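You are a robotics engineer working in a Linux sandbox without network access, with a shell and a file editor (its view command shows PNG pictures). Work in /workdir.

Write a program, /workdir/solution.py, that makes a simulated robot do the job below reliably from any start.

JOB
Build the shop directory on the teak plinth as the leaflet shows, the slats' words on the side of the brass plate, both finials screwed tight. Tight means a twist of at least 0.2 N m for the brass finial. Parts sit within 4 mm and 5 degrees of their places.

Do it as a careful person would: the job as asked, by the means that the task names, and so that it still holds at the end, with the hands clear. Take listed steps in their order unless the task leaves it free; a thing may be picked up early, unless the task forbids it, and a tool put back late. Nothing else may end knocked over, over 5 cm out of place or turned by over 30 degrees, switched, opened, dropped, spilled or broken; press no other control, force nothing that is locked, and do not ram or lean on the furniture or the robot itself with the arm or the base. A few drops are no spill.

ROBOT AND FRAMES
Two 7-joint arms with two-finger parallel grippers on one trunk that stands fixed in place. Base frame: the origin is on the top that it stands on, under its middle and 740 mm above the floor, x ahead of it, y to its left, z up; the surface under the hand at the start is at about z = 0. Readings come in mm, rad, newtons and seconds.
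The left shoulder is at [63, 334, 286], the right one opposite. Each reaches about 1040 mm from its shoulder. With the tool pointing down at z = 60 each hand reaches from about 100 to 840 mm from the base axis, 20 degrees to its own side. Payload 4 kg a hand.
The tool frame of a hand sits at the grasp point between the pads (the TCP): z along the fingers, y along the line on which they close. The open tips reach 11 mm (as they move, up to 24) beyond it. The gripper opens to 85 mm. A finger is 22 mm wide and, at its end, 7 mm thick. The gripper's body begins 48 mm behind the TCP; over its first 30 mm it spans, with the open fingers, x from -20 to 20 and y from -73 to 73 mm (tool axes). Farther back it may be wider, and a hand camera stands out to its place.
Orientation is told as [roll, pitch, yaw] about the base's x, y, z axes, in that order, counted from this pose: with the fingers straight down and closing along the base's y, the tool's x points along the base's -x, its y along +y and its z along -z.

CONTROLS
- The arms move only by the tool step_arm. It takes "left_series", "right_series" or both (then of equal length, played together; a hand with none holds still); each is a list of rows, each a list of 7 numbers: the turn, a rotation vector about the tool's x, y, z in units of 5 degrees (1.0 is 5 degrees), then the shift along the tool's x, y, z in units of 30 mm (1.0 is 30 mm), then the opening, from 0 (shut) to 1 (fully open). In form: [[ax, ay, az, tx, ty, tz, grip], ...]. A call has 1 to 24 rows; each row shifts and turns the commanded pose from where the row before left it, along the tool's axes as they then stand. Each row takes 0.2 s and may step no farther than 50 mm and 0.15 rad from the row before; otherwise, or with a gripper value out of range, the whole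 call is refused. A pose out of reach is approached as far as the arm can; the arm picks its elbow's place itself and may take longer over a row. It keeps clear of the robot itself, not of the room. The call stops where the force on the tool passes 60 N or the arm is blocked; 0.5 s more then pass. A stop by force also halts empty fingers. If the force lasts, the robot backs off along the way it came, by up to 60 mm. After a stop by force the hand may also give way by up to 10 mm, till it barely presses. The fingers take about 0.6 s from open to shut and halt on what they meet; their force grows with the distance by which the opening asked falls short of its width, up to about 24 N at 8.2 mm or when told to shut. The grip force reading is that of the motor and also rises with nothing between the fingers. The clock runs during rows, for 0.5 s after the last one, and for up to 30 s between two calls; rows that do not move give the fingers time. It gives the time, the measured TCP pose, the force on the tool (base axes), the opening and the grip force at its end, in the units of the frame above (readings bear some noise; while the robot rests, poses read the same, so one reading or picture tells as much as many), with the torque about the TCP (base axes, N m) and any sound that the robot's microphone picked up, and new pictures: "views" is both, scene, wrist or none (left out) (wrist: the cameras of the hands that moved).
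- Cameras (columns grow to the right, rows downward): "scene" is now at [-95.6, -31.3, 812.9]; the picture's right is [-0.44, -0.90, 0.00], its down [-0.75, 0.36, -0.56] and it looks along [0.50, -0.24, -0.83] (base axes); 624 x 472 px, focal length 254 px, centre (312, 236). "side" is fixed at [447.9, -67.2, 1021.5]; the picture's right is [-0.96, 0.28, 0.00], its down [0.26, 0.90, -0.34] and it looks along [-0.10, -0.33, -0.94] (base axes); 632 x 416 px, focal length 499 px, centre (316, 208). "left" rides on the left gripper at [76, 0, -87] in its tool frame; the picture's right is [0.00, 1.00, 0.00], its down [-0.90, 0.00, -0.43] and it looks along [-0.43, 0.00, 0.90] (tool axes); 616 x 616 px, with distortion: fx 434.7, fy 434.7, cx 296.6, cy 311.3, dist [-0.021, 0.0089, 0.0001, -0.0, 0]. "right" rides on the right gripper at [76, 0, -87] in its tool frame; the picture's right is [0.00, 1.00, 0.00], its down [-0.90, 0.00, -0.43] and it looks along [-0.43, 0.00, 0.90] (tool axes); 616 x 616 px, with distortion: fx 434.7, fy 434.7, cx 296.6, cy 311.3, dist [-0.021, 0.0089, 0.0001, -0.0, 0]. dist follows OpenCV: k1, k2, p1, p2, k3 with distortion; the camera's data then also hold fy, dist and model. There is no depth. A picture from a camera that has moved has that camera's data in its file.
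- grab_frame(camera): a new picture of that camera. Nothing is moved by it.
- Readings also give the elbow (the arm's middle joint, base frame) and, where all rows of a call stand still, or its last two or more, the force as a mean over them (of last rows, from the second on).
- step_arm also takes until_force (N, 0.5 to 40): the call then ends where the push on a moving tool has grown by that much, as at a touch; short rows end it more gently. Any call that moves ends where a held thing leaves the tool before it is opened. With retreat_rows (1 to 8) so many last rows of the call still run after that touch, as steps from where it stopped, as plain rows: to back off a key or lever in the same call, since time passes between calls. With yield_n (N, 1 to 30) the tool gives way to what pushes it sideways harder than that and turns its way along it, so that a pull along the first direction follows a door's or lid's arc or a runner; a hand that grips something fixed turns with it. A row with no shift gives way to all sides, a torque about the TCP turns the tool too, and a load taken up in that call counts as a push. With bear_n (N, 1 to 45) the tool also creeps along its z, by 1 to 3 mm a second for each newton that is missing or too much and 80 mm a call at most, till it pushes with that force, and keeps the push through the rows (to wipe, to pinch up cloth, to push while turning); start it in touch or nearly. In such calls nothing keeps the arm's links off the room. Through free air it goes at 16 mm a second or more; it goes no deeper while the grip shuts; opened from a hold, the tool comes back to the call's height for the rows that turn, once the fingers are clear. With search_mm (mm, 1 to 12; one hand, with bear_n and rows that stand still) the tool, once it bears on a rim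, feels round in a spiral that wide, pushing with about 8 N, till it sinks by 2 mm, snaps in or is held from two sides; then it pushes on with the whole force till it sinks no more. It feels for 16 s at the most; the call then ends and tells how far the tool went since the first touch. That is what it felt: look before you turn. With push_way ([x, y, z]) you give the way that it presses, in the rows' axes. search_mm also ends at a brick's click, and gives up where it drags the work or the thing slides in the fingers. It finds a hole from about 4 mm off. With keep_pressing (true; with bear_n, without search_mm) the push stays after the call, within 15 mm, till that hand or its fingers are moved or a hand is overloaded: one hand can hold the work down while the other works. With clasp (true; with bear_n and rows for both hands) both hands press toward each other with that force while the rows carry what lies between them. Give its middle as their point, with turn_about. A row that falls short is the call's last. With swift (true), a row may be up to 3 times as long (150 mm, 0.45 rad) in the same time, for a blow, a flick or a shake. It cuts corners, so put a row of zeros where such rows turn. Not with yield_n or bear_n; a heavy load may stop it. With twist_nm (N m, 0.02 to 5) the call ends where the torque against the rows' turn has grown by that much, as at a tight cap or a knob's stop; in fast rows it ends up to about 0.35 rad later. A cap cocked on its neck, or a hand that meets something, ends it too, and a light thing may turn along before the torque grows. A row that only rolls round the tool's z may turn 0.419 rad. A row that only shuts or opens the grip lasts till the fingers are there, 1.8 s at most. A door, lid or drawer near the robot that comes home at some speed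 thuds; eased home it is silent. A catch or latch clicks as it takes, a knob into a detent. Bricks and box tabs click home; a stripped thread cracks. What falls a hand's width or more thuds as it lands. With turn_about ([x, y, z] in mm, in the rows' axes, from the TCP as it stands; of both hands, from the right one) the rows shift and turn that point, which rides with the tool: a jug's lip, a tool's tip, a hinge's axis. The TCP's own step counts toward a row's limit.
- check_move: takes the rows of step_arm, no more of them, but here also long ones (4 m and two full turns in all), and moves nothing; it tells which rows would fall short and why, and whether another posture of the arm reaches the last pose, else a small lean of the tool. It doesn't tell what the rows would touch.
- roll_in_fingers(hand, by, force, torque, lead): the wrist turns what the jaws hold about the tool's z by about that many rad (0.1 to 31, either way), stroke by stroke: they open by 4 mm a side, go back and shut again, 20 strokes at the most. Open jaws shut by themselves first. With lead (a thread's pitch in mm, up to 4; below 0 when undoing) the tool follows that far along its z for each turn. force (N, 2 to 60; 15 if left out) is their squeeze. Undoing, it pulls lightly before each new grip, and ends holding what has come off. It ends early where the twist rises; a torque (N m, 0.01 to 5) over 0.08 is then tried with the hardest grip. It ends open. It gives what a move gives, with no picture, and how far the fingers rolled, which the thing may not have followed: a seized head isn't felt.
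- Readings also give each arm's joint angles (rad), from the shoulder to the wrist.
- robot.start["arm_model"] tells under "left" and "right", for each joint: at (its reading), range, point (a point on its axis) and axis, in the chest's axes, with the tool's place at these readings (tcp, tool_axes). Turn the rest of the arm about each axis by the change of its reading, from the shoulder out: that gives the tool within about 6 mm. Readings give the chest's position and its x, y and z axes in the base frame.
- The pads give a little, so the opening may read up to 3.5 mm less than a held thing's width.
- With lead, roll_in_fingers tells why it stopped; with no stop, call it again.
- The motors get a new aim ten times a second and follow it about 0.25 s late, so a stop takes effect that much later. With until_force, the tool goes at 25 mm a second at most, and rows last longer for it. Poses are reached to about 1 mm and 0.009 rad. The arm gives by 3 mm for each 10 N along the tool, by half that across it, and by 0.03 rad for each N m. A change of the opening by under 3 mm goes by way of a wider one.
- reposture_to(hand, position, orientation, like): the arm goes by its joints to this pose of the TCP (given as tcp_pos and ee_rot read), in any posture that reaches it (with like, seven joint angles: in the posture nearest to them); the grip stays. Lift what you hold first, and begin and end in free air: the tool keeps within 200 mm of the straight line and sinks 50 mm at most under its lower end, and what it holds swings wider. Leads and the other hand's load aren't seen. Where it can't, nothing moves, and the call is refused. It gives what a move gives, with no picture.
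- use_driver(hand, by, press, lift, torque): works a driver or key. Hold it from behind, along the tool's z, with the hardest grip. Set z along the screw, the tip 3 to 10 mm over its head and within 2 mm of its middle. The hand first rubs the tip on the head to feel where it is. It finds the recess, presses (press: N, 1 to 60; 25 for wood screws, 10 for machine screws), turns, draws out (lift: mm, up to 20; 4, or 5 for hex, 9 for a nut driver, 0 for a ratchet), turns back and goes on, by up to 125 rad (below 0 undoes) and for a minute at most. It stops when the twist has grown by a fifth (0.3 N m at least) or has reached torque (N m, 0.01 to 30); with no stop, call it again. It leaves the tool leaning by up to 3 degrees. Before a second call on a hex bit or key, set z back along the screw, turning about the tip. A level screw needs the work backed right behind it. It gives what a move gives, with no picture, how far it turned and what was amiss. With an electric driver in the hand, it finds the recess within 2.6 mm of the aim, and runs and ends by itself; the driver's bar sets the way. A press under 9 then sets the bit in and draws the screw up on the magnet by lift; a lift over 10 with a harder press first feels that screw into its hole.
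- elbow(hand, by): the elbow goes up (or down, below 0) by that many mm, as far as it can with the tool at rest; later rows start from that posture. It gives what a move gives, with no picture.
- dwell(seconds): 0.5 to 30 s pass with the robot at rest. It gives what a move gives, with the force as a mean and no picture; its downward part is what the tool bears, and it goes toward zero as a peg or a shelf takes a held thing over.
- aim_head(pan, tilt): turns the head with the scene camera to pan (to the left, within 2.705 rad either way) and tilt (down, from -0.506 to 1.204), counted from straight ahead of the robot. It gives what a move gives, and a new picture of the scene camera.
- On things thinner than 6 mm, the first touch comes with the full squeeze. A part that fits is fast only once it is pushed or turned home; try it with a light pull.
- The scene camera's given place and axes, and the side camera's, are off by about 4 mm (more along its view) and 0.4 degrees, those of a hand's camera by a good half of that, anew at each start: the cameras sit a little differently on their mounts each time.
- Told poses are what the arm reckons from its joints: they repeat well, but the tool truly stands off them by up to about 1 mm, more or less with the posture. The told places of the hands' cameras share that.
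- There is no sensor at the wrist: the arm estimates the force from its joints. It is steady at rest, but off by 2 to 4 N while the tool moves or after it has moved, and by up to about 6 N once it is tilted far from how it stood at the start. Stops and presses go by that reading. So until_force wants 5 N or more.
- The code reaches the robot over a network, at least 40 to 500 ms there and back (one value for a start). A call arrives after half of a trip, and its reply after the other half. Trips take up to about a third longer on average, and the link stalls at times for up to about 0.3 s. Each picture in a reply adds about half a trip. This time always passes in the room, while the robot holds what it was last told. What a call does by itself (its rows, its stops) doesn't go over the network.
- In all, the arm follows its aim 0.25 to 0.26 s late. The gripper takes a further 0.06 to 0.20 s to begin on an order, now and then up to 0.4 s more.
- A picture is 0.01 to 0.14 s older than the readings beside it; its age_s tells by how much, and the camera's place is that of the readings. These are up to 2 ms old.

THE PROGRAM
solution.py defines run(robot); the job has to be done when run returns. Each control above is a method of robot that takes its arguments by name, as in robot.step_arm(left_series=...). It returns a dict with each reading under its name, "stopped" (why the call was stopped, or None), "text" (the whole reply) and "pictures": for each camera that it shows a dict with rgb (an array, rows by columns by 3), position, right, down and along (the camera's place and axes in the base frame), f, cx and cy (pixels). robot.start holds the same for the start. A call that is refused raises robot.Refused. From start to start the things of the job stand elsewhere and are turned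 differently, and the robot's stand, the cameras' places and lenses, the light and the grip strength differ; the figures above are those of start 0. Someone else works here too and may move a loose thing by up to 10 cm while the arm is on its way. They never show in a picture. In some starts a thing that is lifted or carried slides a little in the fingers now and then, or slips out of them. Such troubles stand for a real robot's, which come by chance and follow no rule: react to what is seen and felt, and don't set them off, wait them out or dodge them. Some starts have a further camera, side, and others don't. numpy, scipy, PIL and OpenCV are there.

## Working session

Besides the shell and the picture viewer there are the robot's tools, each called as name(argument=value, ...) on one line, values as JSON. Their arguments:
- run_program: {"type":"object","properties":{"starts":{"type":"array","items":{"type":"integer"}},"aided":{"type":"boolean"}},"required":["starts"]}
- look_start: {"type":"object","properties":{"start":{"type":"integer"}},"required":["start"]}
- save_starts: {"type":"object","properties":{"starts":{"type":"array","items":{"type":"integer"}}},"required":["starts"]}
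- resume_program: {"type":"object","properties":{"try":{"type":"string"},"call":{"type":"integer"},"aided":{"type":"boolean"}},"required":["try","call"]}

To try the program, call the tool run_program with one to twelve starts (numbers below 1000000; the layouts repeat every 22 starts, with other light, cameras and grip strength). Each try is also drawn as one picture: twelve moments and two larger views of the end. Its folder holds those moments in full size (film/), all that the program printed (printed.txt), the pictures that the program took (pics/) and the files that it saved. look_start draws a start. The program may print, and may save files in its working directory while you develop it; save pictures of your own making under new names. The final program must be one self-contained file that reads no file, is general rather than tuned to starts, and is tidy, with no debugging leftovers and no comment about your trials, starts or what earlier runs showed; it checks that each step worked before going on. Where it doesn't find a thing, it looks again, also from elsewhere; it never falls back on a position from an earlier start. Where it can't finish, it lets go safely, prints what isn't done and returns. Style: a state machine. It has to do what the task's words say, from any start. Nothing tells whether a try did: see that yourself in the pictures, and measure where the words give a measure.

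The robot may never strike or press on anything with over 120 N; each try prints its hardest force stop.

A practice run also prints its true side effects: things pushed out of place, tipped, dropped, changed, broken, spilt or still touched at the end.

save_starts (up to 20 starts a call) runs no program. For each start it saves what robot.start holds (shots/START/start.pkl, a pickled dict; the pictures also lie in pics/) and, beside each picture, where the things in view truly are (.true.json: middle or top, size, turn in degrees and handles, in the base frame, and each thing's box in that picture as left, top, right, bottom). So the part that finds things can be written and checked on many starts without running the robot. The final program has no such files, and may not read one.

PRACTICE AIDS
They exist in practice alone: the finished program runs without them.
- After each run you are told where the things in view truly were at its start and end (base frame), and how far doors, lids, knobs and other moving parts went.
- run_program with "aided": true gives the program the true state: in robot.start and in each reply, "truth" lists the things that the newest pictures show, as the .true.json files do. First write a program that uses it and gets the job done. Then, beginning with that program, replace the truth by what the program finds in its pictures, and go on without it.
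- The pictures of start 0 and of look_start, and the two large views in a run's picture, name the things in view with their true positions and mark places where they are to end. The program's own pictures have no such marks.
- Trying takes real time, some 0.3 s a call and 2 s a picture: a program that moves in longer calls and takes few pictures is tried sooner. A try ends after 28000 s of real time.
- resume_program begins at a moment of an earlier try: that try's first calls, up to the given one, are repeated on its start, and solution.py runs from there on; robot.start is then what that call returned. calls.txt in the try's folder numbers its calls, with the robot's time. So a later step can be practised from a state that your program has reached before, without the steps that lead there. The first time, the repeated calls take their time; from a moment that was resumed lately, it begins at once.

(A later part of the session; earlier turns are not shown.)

```bash
cd /workdir && cat src/e_parts.py
```

```text
# ---------------------------------------------------------------- the parts
# A part's frame has its origin in the middle of its body, with z up and x along its length when it is in place.
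# The brass plate and the words face -y. A post's groove faces +x.

SLAT_ORDER = ("blue", "yellow", "green", "white", "red", "black")
PLINTH_SIZE = vec(250, 110, 39)
POST_SIZE = vec(22, 22, 188)
SLAT_SIZE = vec(150, 6, 26)
RAIL_SIZE = vec(200, 28, 14)
FINIAL_SIZE = vec(26.8, 26.8, 24)
RACK_SIZE, RACK_FLOOR = vec(250, 110, 17), 8.0
HOLDER_SIZE = vec(150, 70, 32)
SOCKET_X, SOCKET_WIDTH, SOCKET_DEPTH = 79.0, 22.7, 30.6
GROOVE_FLOOR, GROOVE_MOUTH = 3.6, 10.0
STUD_X, STUD_LENGTH, TENON = -3.0, 23.0, 30.0
HOLE_X, HOLE_RADIUS = 82.0, 3.6
DECK = PLINTH_SIZE[2] / 2
FRAME_TOP = DECK + POST_SIZE[2] - SOCKET_DEPTH

UPRIGHT = np.eye(3)
ON_FACE = turn([-math.pi / 2, 0, 0])
ON_END = turn([0, math.pi / 2, 0])
UPSIDE_DOWN = turn([math.pi, 0, 0])
HALF_TURN = turn([0, 0, math.pi])
QUARTER_TURNS = [turn(UP * k * math.pi / 2) for k in range(4)]


def corners(size):
    return box(*[(-side / 2, side / 2) for side in size])


def rim(size, z, x=0.0, trim=0.0, face=UP):
    """The four edges of a level rectangle, shortened by trim at the corners."""
    a, b = size[0] / 2, size[1] / 2
    return ([((x - a + trim, s * b, z), (x + a - trim, s * b, z), face, (0, s, 0)) for s in (-1, 1)]
            + [((x + s * a, trim - b, z), (x + s * a, b - trim, z), face, (s, 0, 0)) for s in (-1, 1)])


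def face_rim(size, normal, trim=0.0):
    """The four edges of one face of a box."""
    R = np.round(turn_onto(UP, normal))
    turned = np.abs(R.T) @ size
    return [[R @ np.array(item, float) for item in edge] for edge in rim(turned, turned[2] / 2, trim=trim)]


def uprights(size):
    return [(corner, corner * [1, 1, -1], np.sign(corner) * [1, 0, 0], np.sign(corner) * [0, 1, 0])
            for corner in corners(size)[::2]]


def circle(radius, z, x=0.0, count=12):
    return np.array([vec(x, 0, z) + radius * direction(2 * math.pi * k / count) for k in range(count)])


def ring(radius, z, x=0.0, face=UP, count=12):
    points = circle(radius, z, x, count)
    return [(a, b, face, unit((a + b) / 2 - vec(x, 0, z))) for a, b in zip(points, np.roll(points, 1, 0))]


def post_top():
    half, mouth = POST_SIZE[0] / 2, GROOVE_MOUTH / 2
    outline = [(half, -mouth), (half, -half), (-half, -half), (-half, half), (half, half), (half, mouth),
               (GROOVE_FLOOR, mouth), (GROOVE_FLOOR, -mouth), (half, -mouth)]
    return [((*a, POST_SIZE[2] / 2), (*b, POST_SIZE[2] / 2), UP) for a, b in zip(outline, outline[1:])]


SOCKET_EDGES = [Edges(rim([SOCKET_WIDTH] * 2, DECK, x, trim=1), 4, dark=-1) for x in (-SOCKET_X, SOCKET_X)]
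PLINTH_EDGES = Edges(rim(PLINTH_SIZE, DECK, trim=7), 12) + SOCKET_EDGES[0] + SOCKET_EDGES[1]
POST_TOP_EDGES = Edges(post_top(), 3)
POST_FOOT_EDGES = Edges(rim(POST_SIZE, -POST_SIZE[2] / 2, trim=1, face=-UP), 3, dark=1)
TENON_EDGES = Edges(rim(POST_SIZE, TENON - POST_SIZE[2] / 2, trim=1, face=-UP), 3)
HOLE_EDGES = Edges([edge for x in (-HOLE_X, HOLE_X) for edge in ring(HOLE_RADIUS, RAIL_SIZE[2] / 2, x)])


def steady_score(views, edges, pose, reach=1):
    """How well most of the views bear out the edges."""
    return float(np.median([edge_score([view], edges, pose, reach) for view in views]))


def mean_colour(views, colour, points):
    values, shown = np.concatenate([view.read(colour, points) for view in views], 1)
    return float((values * shown).sum() / max(shown.sum(), 1))


class Thing:
    """A box-like thing on the table: what it looks like, and where it is believed to be."""

    rests = [(UPRIGHT, 0)]
    twins = [UPRIGHT, HALF_TURN]
    glossy = False
    sure = 0.68

    def __init__(self, name, size, colour):
        """rests lists the ways it can lie, as attitude and floor; twins the turns that leave its looks alike."""
        self.name, self.size, self.colour = name, size, colour
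        self.bulk = box(*[np.linspace(-side / 2, side / 2, 2 + int(side / 12)) for side in size])
        self.pose = None

    def contains(self, point):
        return bool(np.all(np.abs(self.pose.inverse() @ point) < self.size / 2 + 3))

    def half_height(self, R):
        return float(-(self.bulk @ R[2]).min())

    def resting(self, place, yaw, attitude, floor=0.0):
        return Pose(at_height(place, floor + self.half_height(attitude)), turn(UP * yaw) @ attitude)

    def bodies(self, pose):
        """The convex bodies that it is made of, as their corners in the room."""
        return [pose @ corners(self.size)]

    def lit(self, pose):
        """The bodies or faces that are sure to show its colour. The sides of a glossy thing mirror the table."""
        if not self.glossy:
            return self.bodies(pose)
        points = corners(self.size)
        return [pose @ points[points[:, axis] * pose.R[2, axis] > 0] for axis in np.flatnonzero(abs(pose.R[2]) > 0.55)]

    def patch(self, attitude):
        """Length and width of the coloured patch that it makes from above, and its height over the middle."""
        length, width, _ = np.abs(attitude) @ self.size
        return length, max(width, 7), self.half_height(attitude) * (1 if self.glossy else 0.5)

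    def focus(self, pose):
        """The point to look at."""
        return np.vstack(self.lit(pose)).mean(0)

    def viewing(self, pose, bearing):
        """The side, slant and distance of two views that tell its pose."""
        extent = np.ptp(self.lit(pose)[0], axis=0).max()
        middle, apart = (heading(pose.R[:, self.size.argmax()]), math.pi / 2) if extent > 60 else (bearing, 0.95)
        return [(middle + sign * apart, 0.45, 140 + 0.7 * extent) for sign in (-1, 1)]

    def edges(self, pose):
        return Edges(face_rim(self.size, pose.top, trim=0.1 * self.size.min()), 7)

    def freedoms(self, pose, lift=0.0, lean=0.0):
        """How far to shift and turn it about its own axes for like effect; lift and lean weigh the unlevel ones."""
        vertical = pose.top != 0
        levers = np.maximum(np.roll(self.size, 1), np.roll(self.size, 2))
        return np.r_[np.where(vertical, lift, 1.0), np.where(vertical, 1.0, lean) * 2 / levers]

    def moves(self, pose, lift=0.0, lean=0.0):
        steps = 4 * self.freedoms(pose, lift, lean)
        return (np.kron(np.eye(2), pose.R.T) * steps[:, None])[steps > 0]

    def merit(self, views, pose):
        """How well the pictures bear out its edges and colour at a pose, from 0 to 1; above sure it is seen."""
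        if pose.p[2] < self.half_height(pose.R) - 3:
            return 0.0
        return 0.7 * edge_score(views, self.edges(pose), pose) + 0.3 * likeness(views, self, pose)

    def by_colour(self, views, pose, lift=0.0, lean=0.0):
        return climb(functools.partial(evidence, views, self), pose, self.moves(pose, lift, lean))

    def fits(self, views, guess):
        """Poses near a guess that the pictures suggest, the plainest first."""
        level = guess.levelled()
        yield self.polish(views, level)
        yield self.grounded(views, self.polish(views, level, 1))
        yield self.polish(views, self.by_colour(views, level))
        level = self.by_colour(views, level, 1)
        yield self.grounded(views, self.polish(views, level, 1))
        for start in (guess, level):
            yield self.polish(views, self.by_colour(views, start, 1, 1), 1, 1)

    def refine(self, views, guess):
        """The merit and the pose of the best fit near a guess."""
        best = -1.0, guess
        for pose in self.fits(views, guess):
            if self.merit(views, pose) > best[0] + 0.03:
                best = self.merit(views, pose), pose
            if best[0] > 0.87 and best[1].top[2]:
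                break
        return best

    def grounded(self, views, pose):
        """Set down on the table, or on another known floor, if it is nearly there."""
        underside = max(0.0, pose.p[2] - self.half_height(pose.R))
        floor = min([0] + [floor for _, floor in self.rests], key=lambda floor: abs(floor - underside))
        if abs(floor - underside) > 3.5:
            return pose
        return self.polish(views, Pose(at_height(pose.p, floor + self.half_height(pose.R)), pose.R))

    def polish(self, views, pose, lift=0.0, lean=0.0):
        """A pose that is nearly right, drawn onto the edges in the pictures."""
        return fit_edges(views, self.edges(pose), pose, 2 * self.freedoms(pose, lift, lean), (8, 5, 3, 2, 2))[0]

    def adopt(self, pose, hint=None):
        """Believes in that one of the poses which look alike that is nearest to the last."""
        hint = hint or self.pose or pose
        self.pose = min((Pose(pose.p, pose.R @ twin) for twin in self.twins), key=hint.angle_to)


class Plinth(Thing):
    sure = 0.5

    def __init__(self):
        super().__init__("plinth", PLINTH_SIZE, "teak")

    def edges(self, pose):
        return PLINTH_EDGES

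    def fits(self, views, guess):
        yield self.polish(views, guess)
        yield self.polish(views, self.by_colour(views, guess))

    def viewing(self, pose, bearing):
        return [(pose.yaw + side, 0.5, 330) for side in (-math.pi / 2, math.pi / 2)]

    def plate_share(self, views, side):
        """How much brass the middle of a long side shows, beyond what its ends do."""
        views = [view for view in views if side * (self.pose.inverse() @ view.camera.p)[1] > PLINTH_SIZE[1] / 2 + 20]
        if not views:
            return 0.0
        middle, ends = (self.pose @ box(xs, [side * PLINTH_SIZE[1] / 2], range(-6, 7, 2))
                        for xs in (range(-48, 49, 2), [*range(-110, -70, 2), *range(70, 110, 2)]))
        return max(mean_colour(views, colour, middle) - mean_colour(views, colour, ends)
                   for colour in ("brass", "yellow"))


class Stud(Thing):
    """What stands out of the top rail of a post's stud."""

    def __init__(self):
        super().__init__("stud", vec(6, 6, STUD_LENGTH - RAIL_SIZE[2]), "grey")

    def bodies(self, pose):
        return [pose @ np.vstack([circle(3, sign * self.size[2] / 2) for sign in (-1, 1)])]

    def find(self, views, guess):
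        """Its pose within a few millimetres of a guess, or None."""
        merit = functools.partial(evidence, views, self)
        pose = max((guess.shifted(miss) for miss in hexagons(2, 3)), key=merit)
        pose = climb(merit, pose, np.eye(6)[:2])
        return pose if likeness(views, self, pose) > 0.25 else None


class Part(Thing):
    """A thing to be fitted: its home in the plinth's frame, and the grasps in its own frame that fit it."""

    halfway_ups = []
    best_roll = 0.0
    play = vec(3.5, 3.5, 3.5)

    def __init__(self, name, size, colour, home):
        super().__init__(name, size, colour)
        self.home = home
        self.handled = self.fitted = False

    def homes(self):
        return [self.home]

    def sits(self, pose):
        """Whether a pose in the plinth's frame is its home, as far as pictures can tell."""
        return any(np.all(abs(pose.p - home.p) < self.play) and pose.angle_to(home) < 0.07 for home in self.homes())

    def guises(self, pose):
        """Poses that are as good as this one."""
        return [pose]

    def grasp_cost(self, rank):
        return 0.0

    def width(self, grasp):
        return float(self.size[np.abs(grasp.R[:, 1]).argmax()])

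    def in_hand(self, views, held):
        """Its pose in the tool's frame, after it may have slid and swung between the pads, and how well that fits."""
        pose, share = self.fit_in_hand(views, held, (10, 6, 3, 2, 2))
        if share > 0.8:
            return pose, share
        slips = itertools.product(np.arange(-3, 15, 1.5), np.arange(-0.6, 0.6, 0.02))
        trials = [held.turned([0, swing, 0], UP * 17).shifted(UP * slide) for slide, swing in slips]
        trials.sort(key=lambda trial: 0.3 * held.angle_to(trial) - steady_score(views, self.held_edges, trial, 2))
        fits = [self.fit_in_hand(views, trial, (4, 3, 2, 2)) for trial in trials[:6]]
        return max([(pose, share)] + fits, key=lambda fit: fit[1] - 0.3 * held.angle_to(fit[0]))

    def fit_in_hand(self, views, held, reaches):
        across = np.abs(held.R[1]) > 0.9
        sigma = np.r_[np.where(across, 0.3, 2.0), np.where(across, 0.03, 0.004)]
        return fit_edges(views, self.held_edges, held, sigma, reaches)


class Post(Part):
    sure = 0.73
    glossy = True
    rests = [(UPRIGHT, 6), (ON_END, 0), (ON_END, 30)]
    twins = [UPRIGHT]
    grasps = [tool_down((0, 0, 74), side * math.pi / 2, lean)
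              for sides in ((-1, 1), (0, 2)) for lean in (0, 0.13, 0.26) for side in sides]
    held_edges = POST_TOP_EDGES + Edges(uprights(POST_SIZE), 12) + POST_FOOT_EDGES + TENON_EDGES

    def __init__(self, name, side):
        home = Pose((side * SOCKET_X, 0, FRAME_TOP - POST_SIZE[2] / 2), HALF_TURN if side > 0 else UPRIGHT)
        super().__init__(name, POST_SIZE, "white", home)
        self.bulk = np.vstack([self.bulk, circle(3, POST_SIZE[2] / 2 + STUD_LENGTH, STUD_X, 4)])

    def grasp_cost(self, rank):
        return rank // 2

    def half_height(self, R):
        return float(np.abs(R[2]) @ self.size) / 2

    def edges(self, pose):
        return POST_TOP_EDGES if pose.top[2] else super().edges(pose)

    def fits(self, views, guess):
        if not guess.top[2]:
            for pose in super().fits(views, guess):
                yield max((pose @ Pose(R=flip) for flip in (UPRIGHT, UPSIDE_DOWN)),
                          key=functools.partial(self.stud_shows, views))
            return
        for start in (guess, self.by_colour(views, guess), self.by_colour(views, guess, 1)):
            spins = (self.polish(views, start @ Pose.upright((0, 0, 0), k * math.pi / 6), 1) for k in range(12))
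            yield max(spins, key=functools.partial(self.groove_shows, views))

    @staticmethod
    def slid(view, held):
        """Its pose in the tool's frame, moved along it to where its head shows."""
        slides = [held.shifted(slide * held.R[:, 2]) for slide in np.arange(-42, 10, 0.5)]
        return max(slides, key=lambda pose: edge_score([view], POST_TOP_EDGES, pose))

    def in_hand(self, views, held):
        """Its foot is the edge that stays while the background changes."""
        held = self.slid(views[0], held)
        swings = [held.turned([0, swing, 0], held @ (UP * 88)) for swing in np.arange(-0.1, 0.1, 0.002)]
        held = max(swings, key=lambda pose: (steady_score(views, POST_FOOT_EDGES, pose)
                                             + 0.3 * steady_score(views, TENON_EDGES, pose)))
        return self.fit_in_hand(views, held, (2, 2, 2))

    def stud_shows(self, views, pose):
        stud = pose @ box(range(-5, 6), range(-5, 6), POST_SIZE[2] / 2 + np.arange(8, 20, 2))
        return mean_colour(views, "grey", stud) - mean_colour(views, "bare", stud)

    def groove_shows(self, views, pose):
        notch = pose @ box(np.arange(5.5, 10), np.arange(-3, 4), [POST_SIZE[2] / 2])
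        return edge_score(views, POST_TOP_EDGES, pose) - 0.3 * mean_colour(views, "white", notch)


class Slat(Part):
    glossy = True
    play = vec(9, 3, 3.5)
    rests = [(UPRIGHT, RACK_FLOOR), (UPRIGHT, 39), (ON_FACE, 0), (ON_FACE, 34)]
    twins = [UPRIGHT, HALF_TURN, UPSIDE_DOWN, HALF_TURN @ UPSIDE_DOWN]
    grasps = [tool_down((36, 0, 23), 0), tool_down((-36, 0, 23), math.pi)]
    halfway_ups = [turn([-0.42, 0, 0]) @ -UP]
    held_edges = Edges(face_rim(SLAT_SIZE, UP), 3) + Edges(uprights(SLAT_SIZE), 4) + Edges(
        [((x, -3, -13), (x, 3, -13), (x / 75, 0, 0)) for x in (-75, 75)], 3)

    def __init__(self, colour):
        home = Pose((0, 0, DECK + SLAT_SIZE[2] * (SLAT_ORDER.index(colour) + 0.5)))
        super().__init__(colour + " slat", SLAT_SIZE, colour, home)
        self.sure = 0.68 if colour in ("white", "black") else 0.55
        self.read = False

    def viewing(self, pose, bearing):
        if not pose.top[2]:
            return super().viewing(pose, bearing)
        return [(heading(pose.R[:, 1] if self.in_rack(pose) else -pose.R[:, 1]), 0.8, 230), (bearing, 0.2, 220)]

    @staticmethod
    def in_rack(pose):
        return pose.top[2] > 0 and 17 < pose.p[2] < 25

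    @staticmethod
    def legible(sight, normal):
        """Whether a face with this normal is seen large enough along a line of sight."""
        return sight @ normal / norm(sight) ** 2 > 0.0018

    def strokes(self, view, pose):
        """The steps in tone along the left and the right end of the face toward -y, or None for a poor view."""
        x, z = np.meshgrid(np.arange(-62, 62.1, 0.25), np.arange(-2.5 if self.in_rack(pose) else -5, 5.1, 0.25))
        pixels = view.project(pose @ np.stack([x, np.full_like(x, -SLAT_SIZE[1] / 2), z], -1))
        if not self.legible(view.camera.p - pose.p, -pose.R[:, 1]) or view.sample(view.free, pixels).mean() < 0.99:
            return None
        tone = cv2.GaussianBlur(view.sample(view.tone, pixels).mean(2), (0, 0), 1.6)
        steps = tone[:, 4:] - tone[:, :-4]
        return np.array([steps[:, :192], steps[:, -192:]])

    def read_words(self, views):
        """Turns the believed pose so that the words are on its front, the straight-stemmed capitals at the left.

        A blank back is all that needs to be seen while it stands in the rack as it was packed.
        """
        for view in views:
            from_front = (self.pose.inverse() @ view.camera.p)[1] < 0
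            pose = self.pose @ Pose(R=UPRIGHT if from_front else HALF_TURN)
            steps = self.strokes(view, pose)
            if steps is None:
                continue
            if np.percentile(abs(steps), 92) > 0.09:
                left, right = (steps.mean(1) ** 2).mean(1) / (steps ** 2).mean((1, 2))
                self.pose, self.read = pose @ Pose(R=UPRIGHT if left > right else HALF_TURN @ UPSIDE_DOWN), True
                return
            self.read = not from_front and (self.read or self.in_rack(pose) and not self.handled)
            self.pose = pose @ Pose(R=HALF_TURN)


class Rail(Part):
    sure = 0.6
    rests = [(UPRIGHT, 0), (ON_FACE, 0), (UPRIGHT, 39)]
    twins = [UPRIGHT]
    grasps = [tool_down((0, 0, 19), side) for side in (0, math.pi)]
    halfway_ups = [vec(0, y, z) for y in (-0.79, 0.79) for z in (-0.61, 0.61)]
    held_edges = Edges(face_rim(RAIL_SIZE, UP, trim=4), 8) + HOLE_EDGES

    def __init__(self):
        super().__init__("top rail", RAIL_SIZE, "teak", Pose((0, 0, FRAME_TOP + RAIL_SIZE[2] / 2)))

    def homes(self):
        return [self.home, Pose(self.home.p, HALF_TURN)]

    def edges(self, pose):
        return self.held_edges if pose.top[2] > 0 else super().edges(pose)

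    def in_hand(self, views, held):
        """Only its holes tell how far along it the fingers are."""
        held = super().in_hand(views, held)[0]
        slides = [held.shifted(slide * held.R[:, 0]) for slide in np.arange(-10, 10.1, 0.25)]
        return self.fit_in_hand(views, max(slides, key=lambda pose: edge_score(views, HOLE_EDGES, pose)), (2, 2, 2))

    def adopt(self, pose, hint=None):
        self.pose = Pose(pose.p, pose.R @ UPSIDE_DOWN) if pose.R[2, 2] < 0 else pose


class Finial(Part):
    HEAD = np.vstack([circle(13.4, -5.5), circle(13.4, 7), circle(7, 10.8), [[0, 0, 12]]])
    NECK = np.vstack([circle(8, -12), circle(8, -5.5)])
    HEAD_EDGES = Edges(ring(13.3, 7, count=24) + ring(13.3, -5.5, face=-UP, count=24))
    NECK_EDGES = Edges(ring(8, -12, face=-UP, count=16) + [edge[:3] for edge in ring(3.5, -12, face=-UP)])
    SPINS = [turn(UP * k * math.pi / 6) for k in range(12)]

    sure = 0.62
    best_roll = 1.8
    rests = [(UPRIGHT, 0), (UPRIGHT, 39)]
    twins = [UPRIGHT]
    grasps = [tool_down((0, 0, 14.5), k * math.pi / 6) for k in range(12)]
    halfway_ups = [sign * axis for axis in np.eye(3)[:2] for sign in (-1, 1)]

    def __init__(self, name, side):
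        home = Pose((side * HOLE_X, 0, FRAME_TOP + RAIL_SIZE[2] + FINIAL_SIZE[2] / 2))
        super().__init__(name, FINIAL_SIZE, "brass", home)
        self.bulk = np.vstack([self.HEAD, self.NECK])
        self.tight = False

    def sits(self, pose):
        return self.tight and norm(pose.p - self.home.p) < 4

    def homes(self):
        return [Pose(self.home.p, spin) for spin in self.SPINS]

    def guises(self, pose):
        return [Pose(pose.p, pose.R @ spin) for spin in self.SPINS[:3]] if pose.top[2] else [pose]

    def bodies(self, pose):
        return [pose @ self.HEAD, pose @ self.NECK]

    def patch(self, attitude):
        return 22, 22, 0

    def merit(self, views, pose):
        return 0.3 * edge_score(views, self.HEAD_EDGES, pose) + 0.7 * likeness(views, self, pose)

    def polish(self, views, pose, lift=0.0, lean=0.0):
        return self.by_colour(views, pose, lift, lean)

    def fits(self, views, guess):
        """Its outline tells whether it lies on its side, and the bore in its neck whether it is upside down."""
        middle = self.by_colour(views, Pose(guess.p), 1).p
        attitudes = [UPRIGHT] + [spin @ ON_END for spin in self.SPINS[::2] if self.handled]
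        pose = max((self.by_colour(views, Pose(middle, attitude), 1) for attitude in attitudes),
                   key=functools.partial(evidence, views, self))
        if pose.top[2] and self.handled:
            flipped = Pose(pose.p, UPSIDE_DOWN)
            flipped = fit_edges(views, self.HEAD_EDGES + self.NECK_EDGES, flipped, (1, 1, 1, 0, 0, 0))[0]
            pose = flipped if edge_score(views, self.NECK_EDGES, flipped) > 0.68 else pose
        yield self.grounded(views, pose)
```

```bash
cd /workdir && cat src/g_arm.py src/d_find.py
```

```text
# ---------------------------------------------------------------- the arms

UPPER_ARM, FOREARM, TOOL_LENGTH = 420.8, 314.4, 309.5
CRUISE_GAP, LINK_RADIUS = 28.0, 48.0
HOP_LIFTS = (0, 20, 45, 80, 125, 180, 250, 330)
AHEAD = {"left": -1.0, "right": -0.5}
TRUNK = np.vstack([np.linspace(FEET[0], (-140, 0, 760), 26),
                   *(np.linspace(foot, foot + UP * 300, 11) for foot in FEET[1:])])


class Trouble(Exception):
    """A step did not go as it should."""


def waypoints(poses, stride, twist):
    """The poses of the rows that lead through the given ones, easing in and out and slowing at corners."""
    marks, knots = [0.0], [poses[0]]
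    for before, here, after in zip(poses, poses[1:], [*poses[2:], poses[-1]]):
        come, go = here.p - before.p, after.p - here.p
        corner = angle_between(come, go) if min(norm(come), norm(go)) > 0.5 else 0.0
        marks.append(marks[-1] + max(norm(come) / stride, before.angle_to(here) / twist) + 1e-6)
        marks.append(marks[-1] + corner * (corner > 0.5) + 1e-6)
        knots += [here, here]
    count = math.ceil(marks[-1])
    speeds = np.ones(count) if count < 3 else vec(0.33, 0.67, *np.ones(count - 2), 0.67, 0.33)
    places = np.interp(np.cumsum(speeds) / speeds.sum() * marks[-1], marks, range(len(marks)))
    return [knots[int(place)].toward(knots[math.ceil(place)], place % 1) for place in places]


class Arm:
    """One arm: where it is, where it was last told to be (aim), and what it holds."""

    def __init__(self, robot, side):
        self.robot, self.side = robot, side
        self.shoulder = np.array(robot.start["arm_model"][side]["point"][1]) + robot.start["chest position"]
        self.signs = vec(-1, 1, 1, 1, 1, 1, 1) * np.resize([1 if side == "left" else -1, 1], 7)
        self.neighbours = TRUNK
        self.mount = self.table_hue = None
        self.grip = 1.0
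        self.load = self.held = self.held_opening = None
        self.read(robot.start)
        self.aim = self.pose

    def read(self, reply):
        def value(name):
            return np.array(reply[f"{self.side}_{name}"], float)

        self.pose = Pose(value("tcp_pos"), Rotation.from_euler("xyz", value("ee_rot")).as_matrix() @ TOOL_DOWN)
        self.opening, self.joints, self.elbow = float(value("grip_width")), value("joint angles"), value("elbow")
        if self.load:
            self.load.pose = self.pose @ self.held
            if self.opening < 0.4 * self.held_opening or "left the tool" in (reply["stopped"] or ""):
                lost, self.load, self.aim = self.load, None, self.pose
                lost.pose = Pose(at_height(lost.pose.p, 15), lost.pose.R)
                raise Trouble(f"the {lost.name} slipped out of the fingers")
        return reply["stopped"]

    # Its shape

    def wrist(self, pose):
        return pose.backed(TOOL_LENGTH).p

    def high_elbow(self, pose):
        """Where the elbow is at a pose when it stands straight over the line from shoulder to wrist."""
        line = self.wrist(pose) - self.shoulder
        along = min(UPPER_ARM, (line @ line + UPPER_ARM ** 2 - FOREARM ** 2) / (2 * norm(line)))
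        over = unit(UP * (line @ line) - line * line[2])
        return self.shoulder + along * unit(line) + math.sqrt(UPPER_ARM ** 2 - along ** 2) * over

    def forearm(self, pose):
        return np.linspace(self.high_elbow(pose), self.wrist(pose), 9)

    def bearing(self, pose):
        return AHEAD[self.side] + wrap(heading(self.wrist(pose) - self.shoulder) - AHEAD[self.side])

    def roll(self, pose):
        """The wrist's roll at a pose: 0 with the camera turned away from the shoulder."""
        return wrap(heading(pose.R[:, 1]) + math.pi / 2 - self.bearing(pose))

    def reaches(self, pose, spare=0.0):
        """Whether the joints allow a pose with the elbow up; spare (0 to 1) asks for some room to spare."""
        line = self.wrist(pose) - self.shoulder
        return (250 + 15 * spare < norm(line) < 731 - 20 * spare and norm(line[:2]) > 90
                and angle_between(self.wrist(pose) - self.high_elbow(pose), pose.R[:, 2]) < 2.0
                and abs(self.roll(pose)) < 2.85 - 0.25 * spare)

    def leeway(self, pose):
        """How far the hand and the forearm stay from the rest of the robot."""
        return min(cdist(pose @ hand_points(85), self.neighbours).min(),
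                   cdist(self.forearm(pose), self.neighbours).min() - LINK_RADIUS) - LINK_RADIUS

    def posture(self, pose, near=None):
        """The joint angles for a pose with the elbow high, and the wrist least twisted or nearest to other angles."""
        elbow, bearing = self.high_elbow(pose), self.bearing(pose)
        upper, lower = (math.atan2(link @ direction(bearing), link[2])
                        for link in (elbow - self.shoulder, self.wrist(pose) - elbow))
        forearm = turn(UP * bearing) @ turn([0, lower, 0])
        a, b, c = Rotation.from_matrix(forearm.T @ pose.R @ HALF_TURN).as_euler("ZYZ")
        return min((wrap(self.signs * [bearing, upper, 0, lower - upper, *wrist])
                    for wrist in ((a, b, c), (a + math.pi, -b, c + math.pi))),
                   key=lambda q: abs(q[4]) + 2 * (abs(q[6]) > 2.95) if near is None else norm(q - near))

    def pose_at(self, joints):
        """The tool's pose at given joint angles."""
        pose = Pose(self.shoulder)
        for index, (angle, link) in enumerate(zip(self.signs * joints, (0, 0, UPPER_ARM, 0, FOREARM, 0, TOOL_LENGTH))):
            pose = pose @ Pose(UP * link, turn(angle * (np.eye(3)[1] if index % 2 else UP)))
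        return pose @ Pose(R=HALF_TURN)

    def plain(self, pose):
        """Whether the wrist is bent well forward at a pose, so that straight moves near it cannot flip it."""
        twist, bend = self.posture(pose)[4:6]
        return bend * math.cos(twist) > 0.2 and abs(twist) < 1.0

    def reposture(self, pose, like):
        """Goes to a pose by the joints. Returns whether the robot saw a way."""
        try:
            stopped = self.read(self.robot.reposture_to(
                hand=self.side, position=pose.p.tolist(), like=like.tolist(),
                orientation=Rotation.from_matrix(pose.R @ TOOL_DOWN).as_euler("xyz").tolist()))
        except self.robot.Refused:
            return False
        self.aim = self.pose if stopped else pose
        if stopped:
            raise Trouble(f"the {self.side} arm did not get where it should ({stopped})")
        return True

    def straighten(self, clear):
        """Brings the elbow back over the arm, from where it wanders; with the hand clear, the shoulder's twist too."""
        if norm(self.elbow - self.high_elbow(self.pose)) > 75:
            with contextlib.suppress(self.robot.Refused):
                self.read(self.robot.elbow(hand=self.side, by=400))
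        drift = self.posture(self.pose, self.joints) - self.joints
        if clear and 0.25 < abs(drift[2]) < 1.3:
            self.reposture(self.aim, self.joints + drift * min(1, 0.6 / abs(drift).max()))

    # Its ways

    def swing(self, start, goal, count, bulge=0.0, rise=0.0):
        """Poses on a way round the shoulder, with the hand turning the way that its last joint allows."""
        sweep = self.bearing(goal) - self.bearing(start)
        yaw = sweep + self.roll(goal) - self.roll(start)
        rest = rotvec_of(turn(-UP * yaw) @ goal.R @ start.R.T)
        first, last = (norm((self.wrist(pose) - self.shoulder)[:2]) for pose in (start, goal))
        poses = []
        for t in np.linspace(0, 1, count):
            arch = math.sin(math.pi * t)
            wrist = ((1 - t) * first + t * last + arch * bulge) * direction(self.bearing(start) + t * sweep)
            tool = Pose(self.shoulder + wrist, turn(UP * yaw * t) @ turn(t * rest) @ start.R).backed(-TOOL_LENGTH)
            poses.append(Pose(at_height(tool.p, (1 - t) * start.p[2] + t * goal.p[2] + arch * rise), tool.R))
        return poses

    def outline(self):
        """Points on the hand and on its load, in the tool's frame."""
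        return np.vstack([hand_points(round(self.opening)), *([self.held @ self.load.bulk] if self.load else [])])

    def routes(self, goal, relief):
        """Ways to the goal that rise once, just enough to clear all things; the least cramped come first."""
        points, routes = self.outline(), []
        for bulge, rise in ((0, 0), (70, 0), (0, 90), (70, 90), (-70, 0)):
            poses = self.swing(self.aim, goal, 41, bulge, rise)
            lifts = maximum_filter1d([max(0.0, CRUISE_GAP - relief.gap(pose @ points, 17.5)) for pose in poses], 3)
            needs = lifts + [pose.p[2] for pose in poses]
            levels = np.minimum(np.maximum.accumulate(needs), np.maximum.accumulate(needs[::-1])[::-1])
            poses = [Pose(at_height(pose.p, z), pose.R) for pose, z in zip(poses, levels)]
            if levels.max() < 600:
                cramped = sum(not self.reaches(pose) or self.leeway(pose) < 30 for pose in poses[2::4])
                routes.append((cramped, [*poses, goal]))
        return [route for _, route in sorted(routes, key=lambda entry: entry[0])]

    def hop_ends(self, goal, relief):
        """The lowest poses over the hand and over the goal between which the joints can turn evenly, or None."""
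        points, here = self.outline(), self.posture(self.aim, self.joints)

        def clear(pose):
            return relief.gap(pose @ points, 25) > CRUISE_GAP and self.leeway(pose) > min(15, self.leeway(self.aim))

        starts, ends = ([pose for pose in (base.shifted(UP * lift) for lift in HOP_LIFTS)
                         if clear(pose) and (pose.p[2] == base.p[2] or self.reaches(pose))] for base in (self.aim, goal))
        for start, end in sorted(itertools.product(starts, ends), key=lambda pair: pair[0].p[2] + pair[1].p[2]):
            way = np.linspace(self.joints + self.posture(start, here) - here, self.posture(end), 30)
            if all(clear(self.pose_at(joints)) for joints in way[1:-1]):
                return start, end
        return None

    def rows(self, poses):
        steps = [a.inverse() @ b for a, b in zip([self.aim, *poses], poses)]
        return [np.round([*rotvec_of(step.R) / math.radians(5), *step.p / 30, self.grip], 6).tolist() for step in steps]

    def allows(self, poses):
        """Whether the arm can go through the poses, by its own judgement."""
        try:
            reply = self.robot.check_move(**{f"{self.side}_series": self.rows(poses)})
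        except self.robot.Refused:
            return False
        return "would fall short" not in reply["text"]

    def allows_tour(self, *stations):
        """The same for swings from station to station, each a list of poses that it goes straight through."""
        poses = [self.aim]
        for station in stations:
            poses += self.swing(poses[-1], station[0], 5)[1:] + station[1:]
        return self.allows(poses[1:])

    # Its moves

    def follow(self, poses, settle=0, **options):
        """Goes through the poses, rests for settle rows, and returns why it was stopped, or None."""
        rows = self.rows(poses) + [[0.0] * 6 + [self.grip]] * settle
        for first in range(0, len(rows), 24):
            stopped = self.read(self.robot.step_arm(**{f"{self.side}_series": rows[first:first + 24]}, **options))
            if stopped:
                self.aim = self.pose
                return stopped
        self.aim = poses[-1] if poses else self.aim
        return None

    def push(self, goal, force=None, stride=4.0):
        """A slow straight move that may end in touch with something. Returns how far it fell short along the way."""
        start = self.aim
        self.follow(waypoints([start, goal], stride, 0.03), 1, **({"until_force": force} if force else {}))
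        return float((goal.p - self.pose.p) @ unit(goal.p - start.p))

    def glide(self, poses, **options):
        """Goes through the poses in free air and checks that it got there."""
        stopped = self.follow(poses, 1, **options)
        miss = self.aim.inverse() @ self.pose
        self.aim = self.aim.toward(self.pose, 1.0 if norm(miss.p) > 1.5 else 0.3)
        if stopped or norm(miss.p) > 12 or miss.angle_to(Pose()) > 0.1:
            raise Trouble(f"the {self.side} arm did not get where it should ({stopped or 'it fell short'})")

    def move(self, *poses, stride=25.0, **options):
        self.glide(waypoints([self.aim, *poses], stride, 0.12), **options)

    def cruise(self, route):
        """Follows a route, a call at a time, for as long as the arm allows it. Returns whether it got to the end."""
        poses = waypoints([self.aim, *route], 30 if self.load else 40, 0.12)
        legs = [poses[first:first + 23] for first in range(0, len(poses), 23)]
        if len(legs) > 1 and not self.allows([*route[:-1:4], route[-1]]):
            return False
        for leg in legs:
            if not self.allows(leg):
                return False
            self.glide(leg)
        return True

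    def hop(self, goal, relief):
        """Goes up, across by the joints and down to the goal, ending in the plain posture. Returns whether it could.

        Unlike straight moves, this neither swings the elbow out nor flips the shoulder or the wrist.
        """
        for _ in range(3):
            start, end = self.hop_ends(goal, relief) or (None, None)
            if start is None:
                return False
            if start.p[2] > self.aim.p[2]:
                self.move(start)
                continue
            target = self.posture(end)
            stages = np.linspace(self.joints, target, 2 + int(abs(target - self.joints)[:6].max() / 1.2))[1:-1]
            if not (all(self.reposture(self.pose_at(joints), joints) for joints in stages)
                    and self.reposture(end, target)):
                return False
            if end.p[2] > goal.p[2]:
                self.move(goal)
            return True
        return False

    def steer(self, goal, point):
        """A move that is corrected until a point in the tool's frame stands over where it should."""
        self.move(goal, stride=8)
        for _ in range(2):
            miss = at_height(goal @ point - self.pose @ point, 0)
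            if norm(miss) > 0.3:
                self.move(self.aim.shifted(miss))

    def roll_to(self, goal):
        """Turns the hand on the spot, the way that its last joint allows."""
        angles = np.linspace(self.roll(self.aim) - self.roll(goal), 0, 15)
        self.glide([goal.turned(UP * angle, goal.p) for angle in angles])

    def rise_to(self, z, stride=8.0):
        self.move(Pose(at_height(self.aim.p, z), self.aim.R), stride=stride)

    # Its hand and its camera

    def set_opening(self, width):
        grip = float(np.clip(width / FULL_OPENING, 0, 1))
        if grip != self.grip or abs(width - self.opening) > 3:
            self.grip = grip
            self.follow([], 1)

    def close_on(self, part, grasp):
        """Shuts the fingers and checks that they hold something as wide as the part."""
        self.set_opening(0)
        if not max(1.5, part.width(grasp) - 4.5) < self.opening < part.width(grasp) + 3:
            self.set_opening(self.opening + 14)
            raise Trouble(f"the fingers did not get hold of the {part.name}")
        off = (part.pose @ grasp).inverse() @ self.pose.p
        self.load, self.held, self.held_opening = part, (grasp @ Pose(off * [1, 0, 1])).inverse(), self.opening

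    def let_go(self, spare=14.0):
        self.load = None
        self.set_opening(self.opening + spare)

    def roll_screw(self, by, torque, lead):
        """Screws on what is between the fingers, and leaves them open. Returns why it ended early, or None."""
        stopped = self.read(self.robot.roll_in_fingers(hand=self.side, by=by, force=15, torque=torque, lead=lead))
        self.aim, self.grip = self.pose, self.opening / FULL_OPENING
        return stopped

    def carrying(self, pose):
        """The tool's pose that brings the load to a pose."""
        return pose @ self.held.inverse()

    def picture(self):
        return self.robot.grab_frame(camera=self.side)["pictures"][self.side]

    def calibrate(self, pictures):
        """Learns the camera's place and colours from pictures taken over the table with the hand open."""
        self.mount = next(filter(None, map(find_mount, pictures)), None)
        if self.mount is None:
            raise Trouble(f"the {self.side} camera does not show its fingers clearly")
        self.table_hue = find_table_hue(pictures, self.mount)

    def look(self, picture=None):
        return View(picture or self.picture(), self.mount, self.opening, self.table_hue)


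# ---------------------------------------------------------------- finding things by their colour


def level_grid(centre, radius, cell, z):
    steps = np.arange(-round(radius / cell), round(radius / cell) + 1) * cell
    return np.stack(np.meshgrid(centre[0] + steps, centre[1] + steps, [z]), -1)[:, :, 0]


def plan_view(views, colour, grid):
    """A colour's mean over the views at each point of the grid."""
    total, count = np.zeros((2, *grid.shape[:-1]), np.float32)
    for view in views:
        value, shown = view.read(colour, grid)
        total += value * shown
        count += shown
    return total / np.maximum(count, 1)


def find_patches(views, colour, length, width, z, centre, radius, allowed, count=3):
    """The places and headings on a level where a rectangle of that colour stands out best."""
    cell, border = (5.0, 15.0) if width > 50 else (2.5, 10.0)
    grid = level_grid(centre, radius + length / 2 + border, cell, z)
    image = plan_view(views, colour, grid)
    size, middle = image.shape, (len(image) - 1) / 2
    along, across, strip = (2 * round(side / cell / 2 - 0.4) + 1 for side in (length, width, border))
    best, headings = np.full(size, -1, np.float32), np.zeros(size)
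    for yaw in np.arange(0, math.pi, min(0.5, 1.1 * min(width, 25) / length)) if length > width else (0, 0.5, 1):
        spin = cv2.getRotationMatrix2D((middle, middle), math.degrees(yaw), 1)
        level = cv2.warpAffine(image, spin, size)
        sides, ends = cv2.blur(level, (along, strip)), cv2.blur(level, (strip, across))
        score = cv2.blur(level, (along, across)) - 0.4 * sum(
            np.roll(sides, s * ((across + strip) // 2 + 2), 0) + np.roll(ends, s * ((along + strip) // 2 + 2), 1)
            for s in (-1, 1))
        score = cv2.warpAffine(score, spin, size, flags=cv2.WARP_INVERSE_MAP)
        headings[score > best] = yaw
        best = np.maximum(best, score)
    best[~allowed(grid) | (np.linalg.norm((grid - centre)[..., :2], axis=2) > radius)] = -1
    patches = []
    for _ in range(count):
        row, column = np.unravel_index(best.argmax(), size)
        if best[row, column] > 0.12:
            patches.append((grid[row, column], headings[row, column]))
        cv2.circle(best, (int(column), int(row)), round(max(0.2 * length, 20) / cell), -1, -1)
    return patches


def cover(view, thing, pose, rim_width=0):
    """The pixels that a thing would cover, as masks of those sure and those allowed to show its colour.

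    With rim_width the second mask is a rim around the thing. Also returns the masks' window in the picture.
    """
    sure, whole = ([np.clip(view.project(points), -2000, 2000) for points in bodies]
                   for bodies in (thing.lit(pose), thing.bodies(pose)))
    pixels = np.vstack(whole)
    low = np.clip(pixels.min(0) - 2 * rim_width - 1, 0, view.free.shape[::-1]).astype(int)
    high = np.clip(pixels.max(0) + 2 * rim_width + 2, 0, view.free.shape[::-1]).astype(int)
    window = np.s_[low[1]:high[1], low[0]:high[0]]
    masks = np.zeros((2, *view.free[window].shape), np.uint8)
    if masks.size:
        for mask, outlines in zip(masks, (sure, whole)):
            for outline in outlines:
                cv2.fillConvexPoly(mask, cv2.convexHull(np.round((outline - low) * 16).astype(np.int32)), 1, shift=4)
        if rim_width:
            inner = cv2.dilate(masks[1], np.ones((3, 3), np.uint8), iterations=rim_width)
            masks[1] = cv2.dilate(inner, np.ones((3, 3), np.uint8), iterations=rim_width) - inner
    return masks * view.free[window], window


def evidence(views, thing, pose):
    """Pixels of the right colour that the thing would cover, less those that should have it and do not."""
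    total = 0.0
    for view in views:
        (sure, allowed), window = cover(view, thing, pose)
        colour = view.maps[thing.colour][window]
        total += float((sure * (0.7 * colour - 0.4) + 0.3 * allowed * colour).sum())
    return total


def likeness(views, thing, pose):
    """The share of the thing that shows its colour, less the share of its surroundings that does."""
    coloured, area = np.zeros(2), np.full(2, 30.0)
    for view in views:
        masks, window = cover(view, thing, pose, 4)
        coloured += (masks * view.maps[thing.colour][window]).sum((1, 2))
        area += masks.sum((1, 2))
    return float(coloured / area @ [1, -1])


def climb(merit, pose, moves, rounds=7):
    """Shifts and turns a pose, by shrinking moves in the room's axes, to where its merit is highest."""
    best, chance = merit(pose), np.random.default_rng(0)
    for scale in np.geomspace(1, 0.06, rounds):
        mixed = np.linalg.qr(chance.normal(size=(len(moves),) * 2))[0] @ moves
        for move in np.vstack([moves, mixed]) * scale:
            for sign in (1, -1):
                start = best
                for _ in range(6):
                    trial = pose.turned(sign * move[3:], pose.p).shifted(sign * move[:3])
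                    score = merit(trial)
                    if score <= best:
                        break
                    pose, best = trial, score
                if best > start:
                    break
    return pose


def candidates(views, thing, centre, radius, room, rests=None):
    """The poses in which the thing might be resting, the likeliest first."""
    relief, found = room.relief(without=[thing]), []
    for attitude, floor in rests or thing.rests:
        length, width, lift = thing.patch(attitude)
        z = floor + thing.half_height(attitude) + lift
        allowed = lambda grid: room.could_rest(relief, grid, floor)
        for place, yaw in find_patches(views, thing.colour, length, width, z, centre, radius, allowed):
            pose = thing.resting(place, yaw, attitude, floor)
            pose = climb(functools.partial(evidence, views, thing), pose, thing.moves(pose), 3)
            if not room.taken(thing, pose):
                found.append((likeness(views, thing, pose), pose))
    return [pose for score, pose in sorted(found, key=lambda entry: -entry[0]) if score > 0.12]
```

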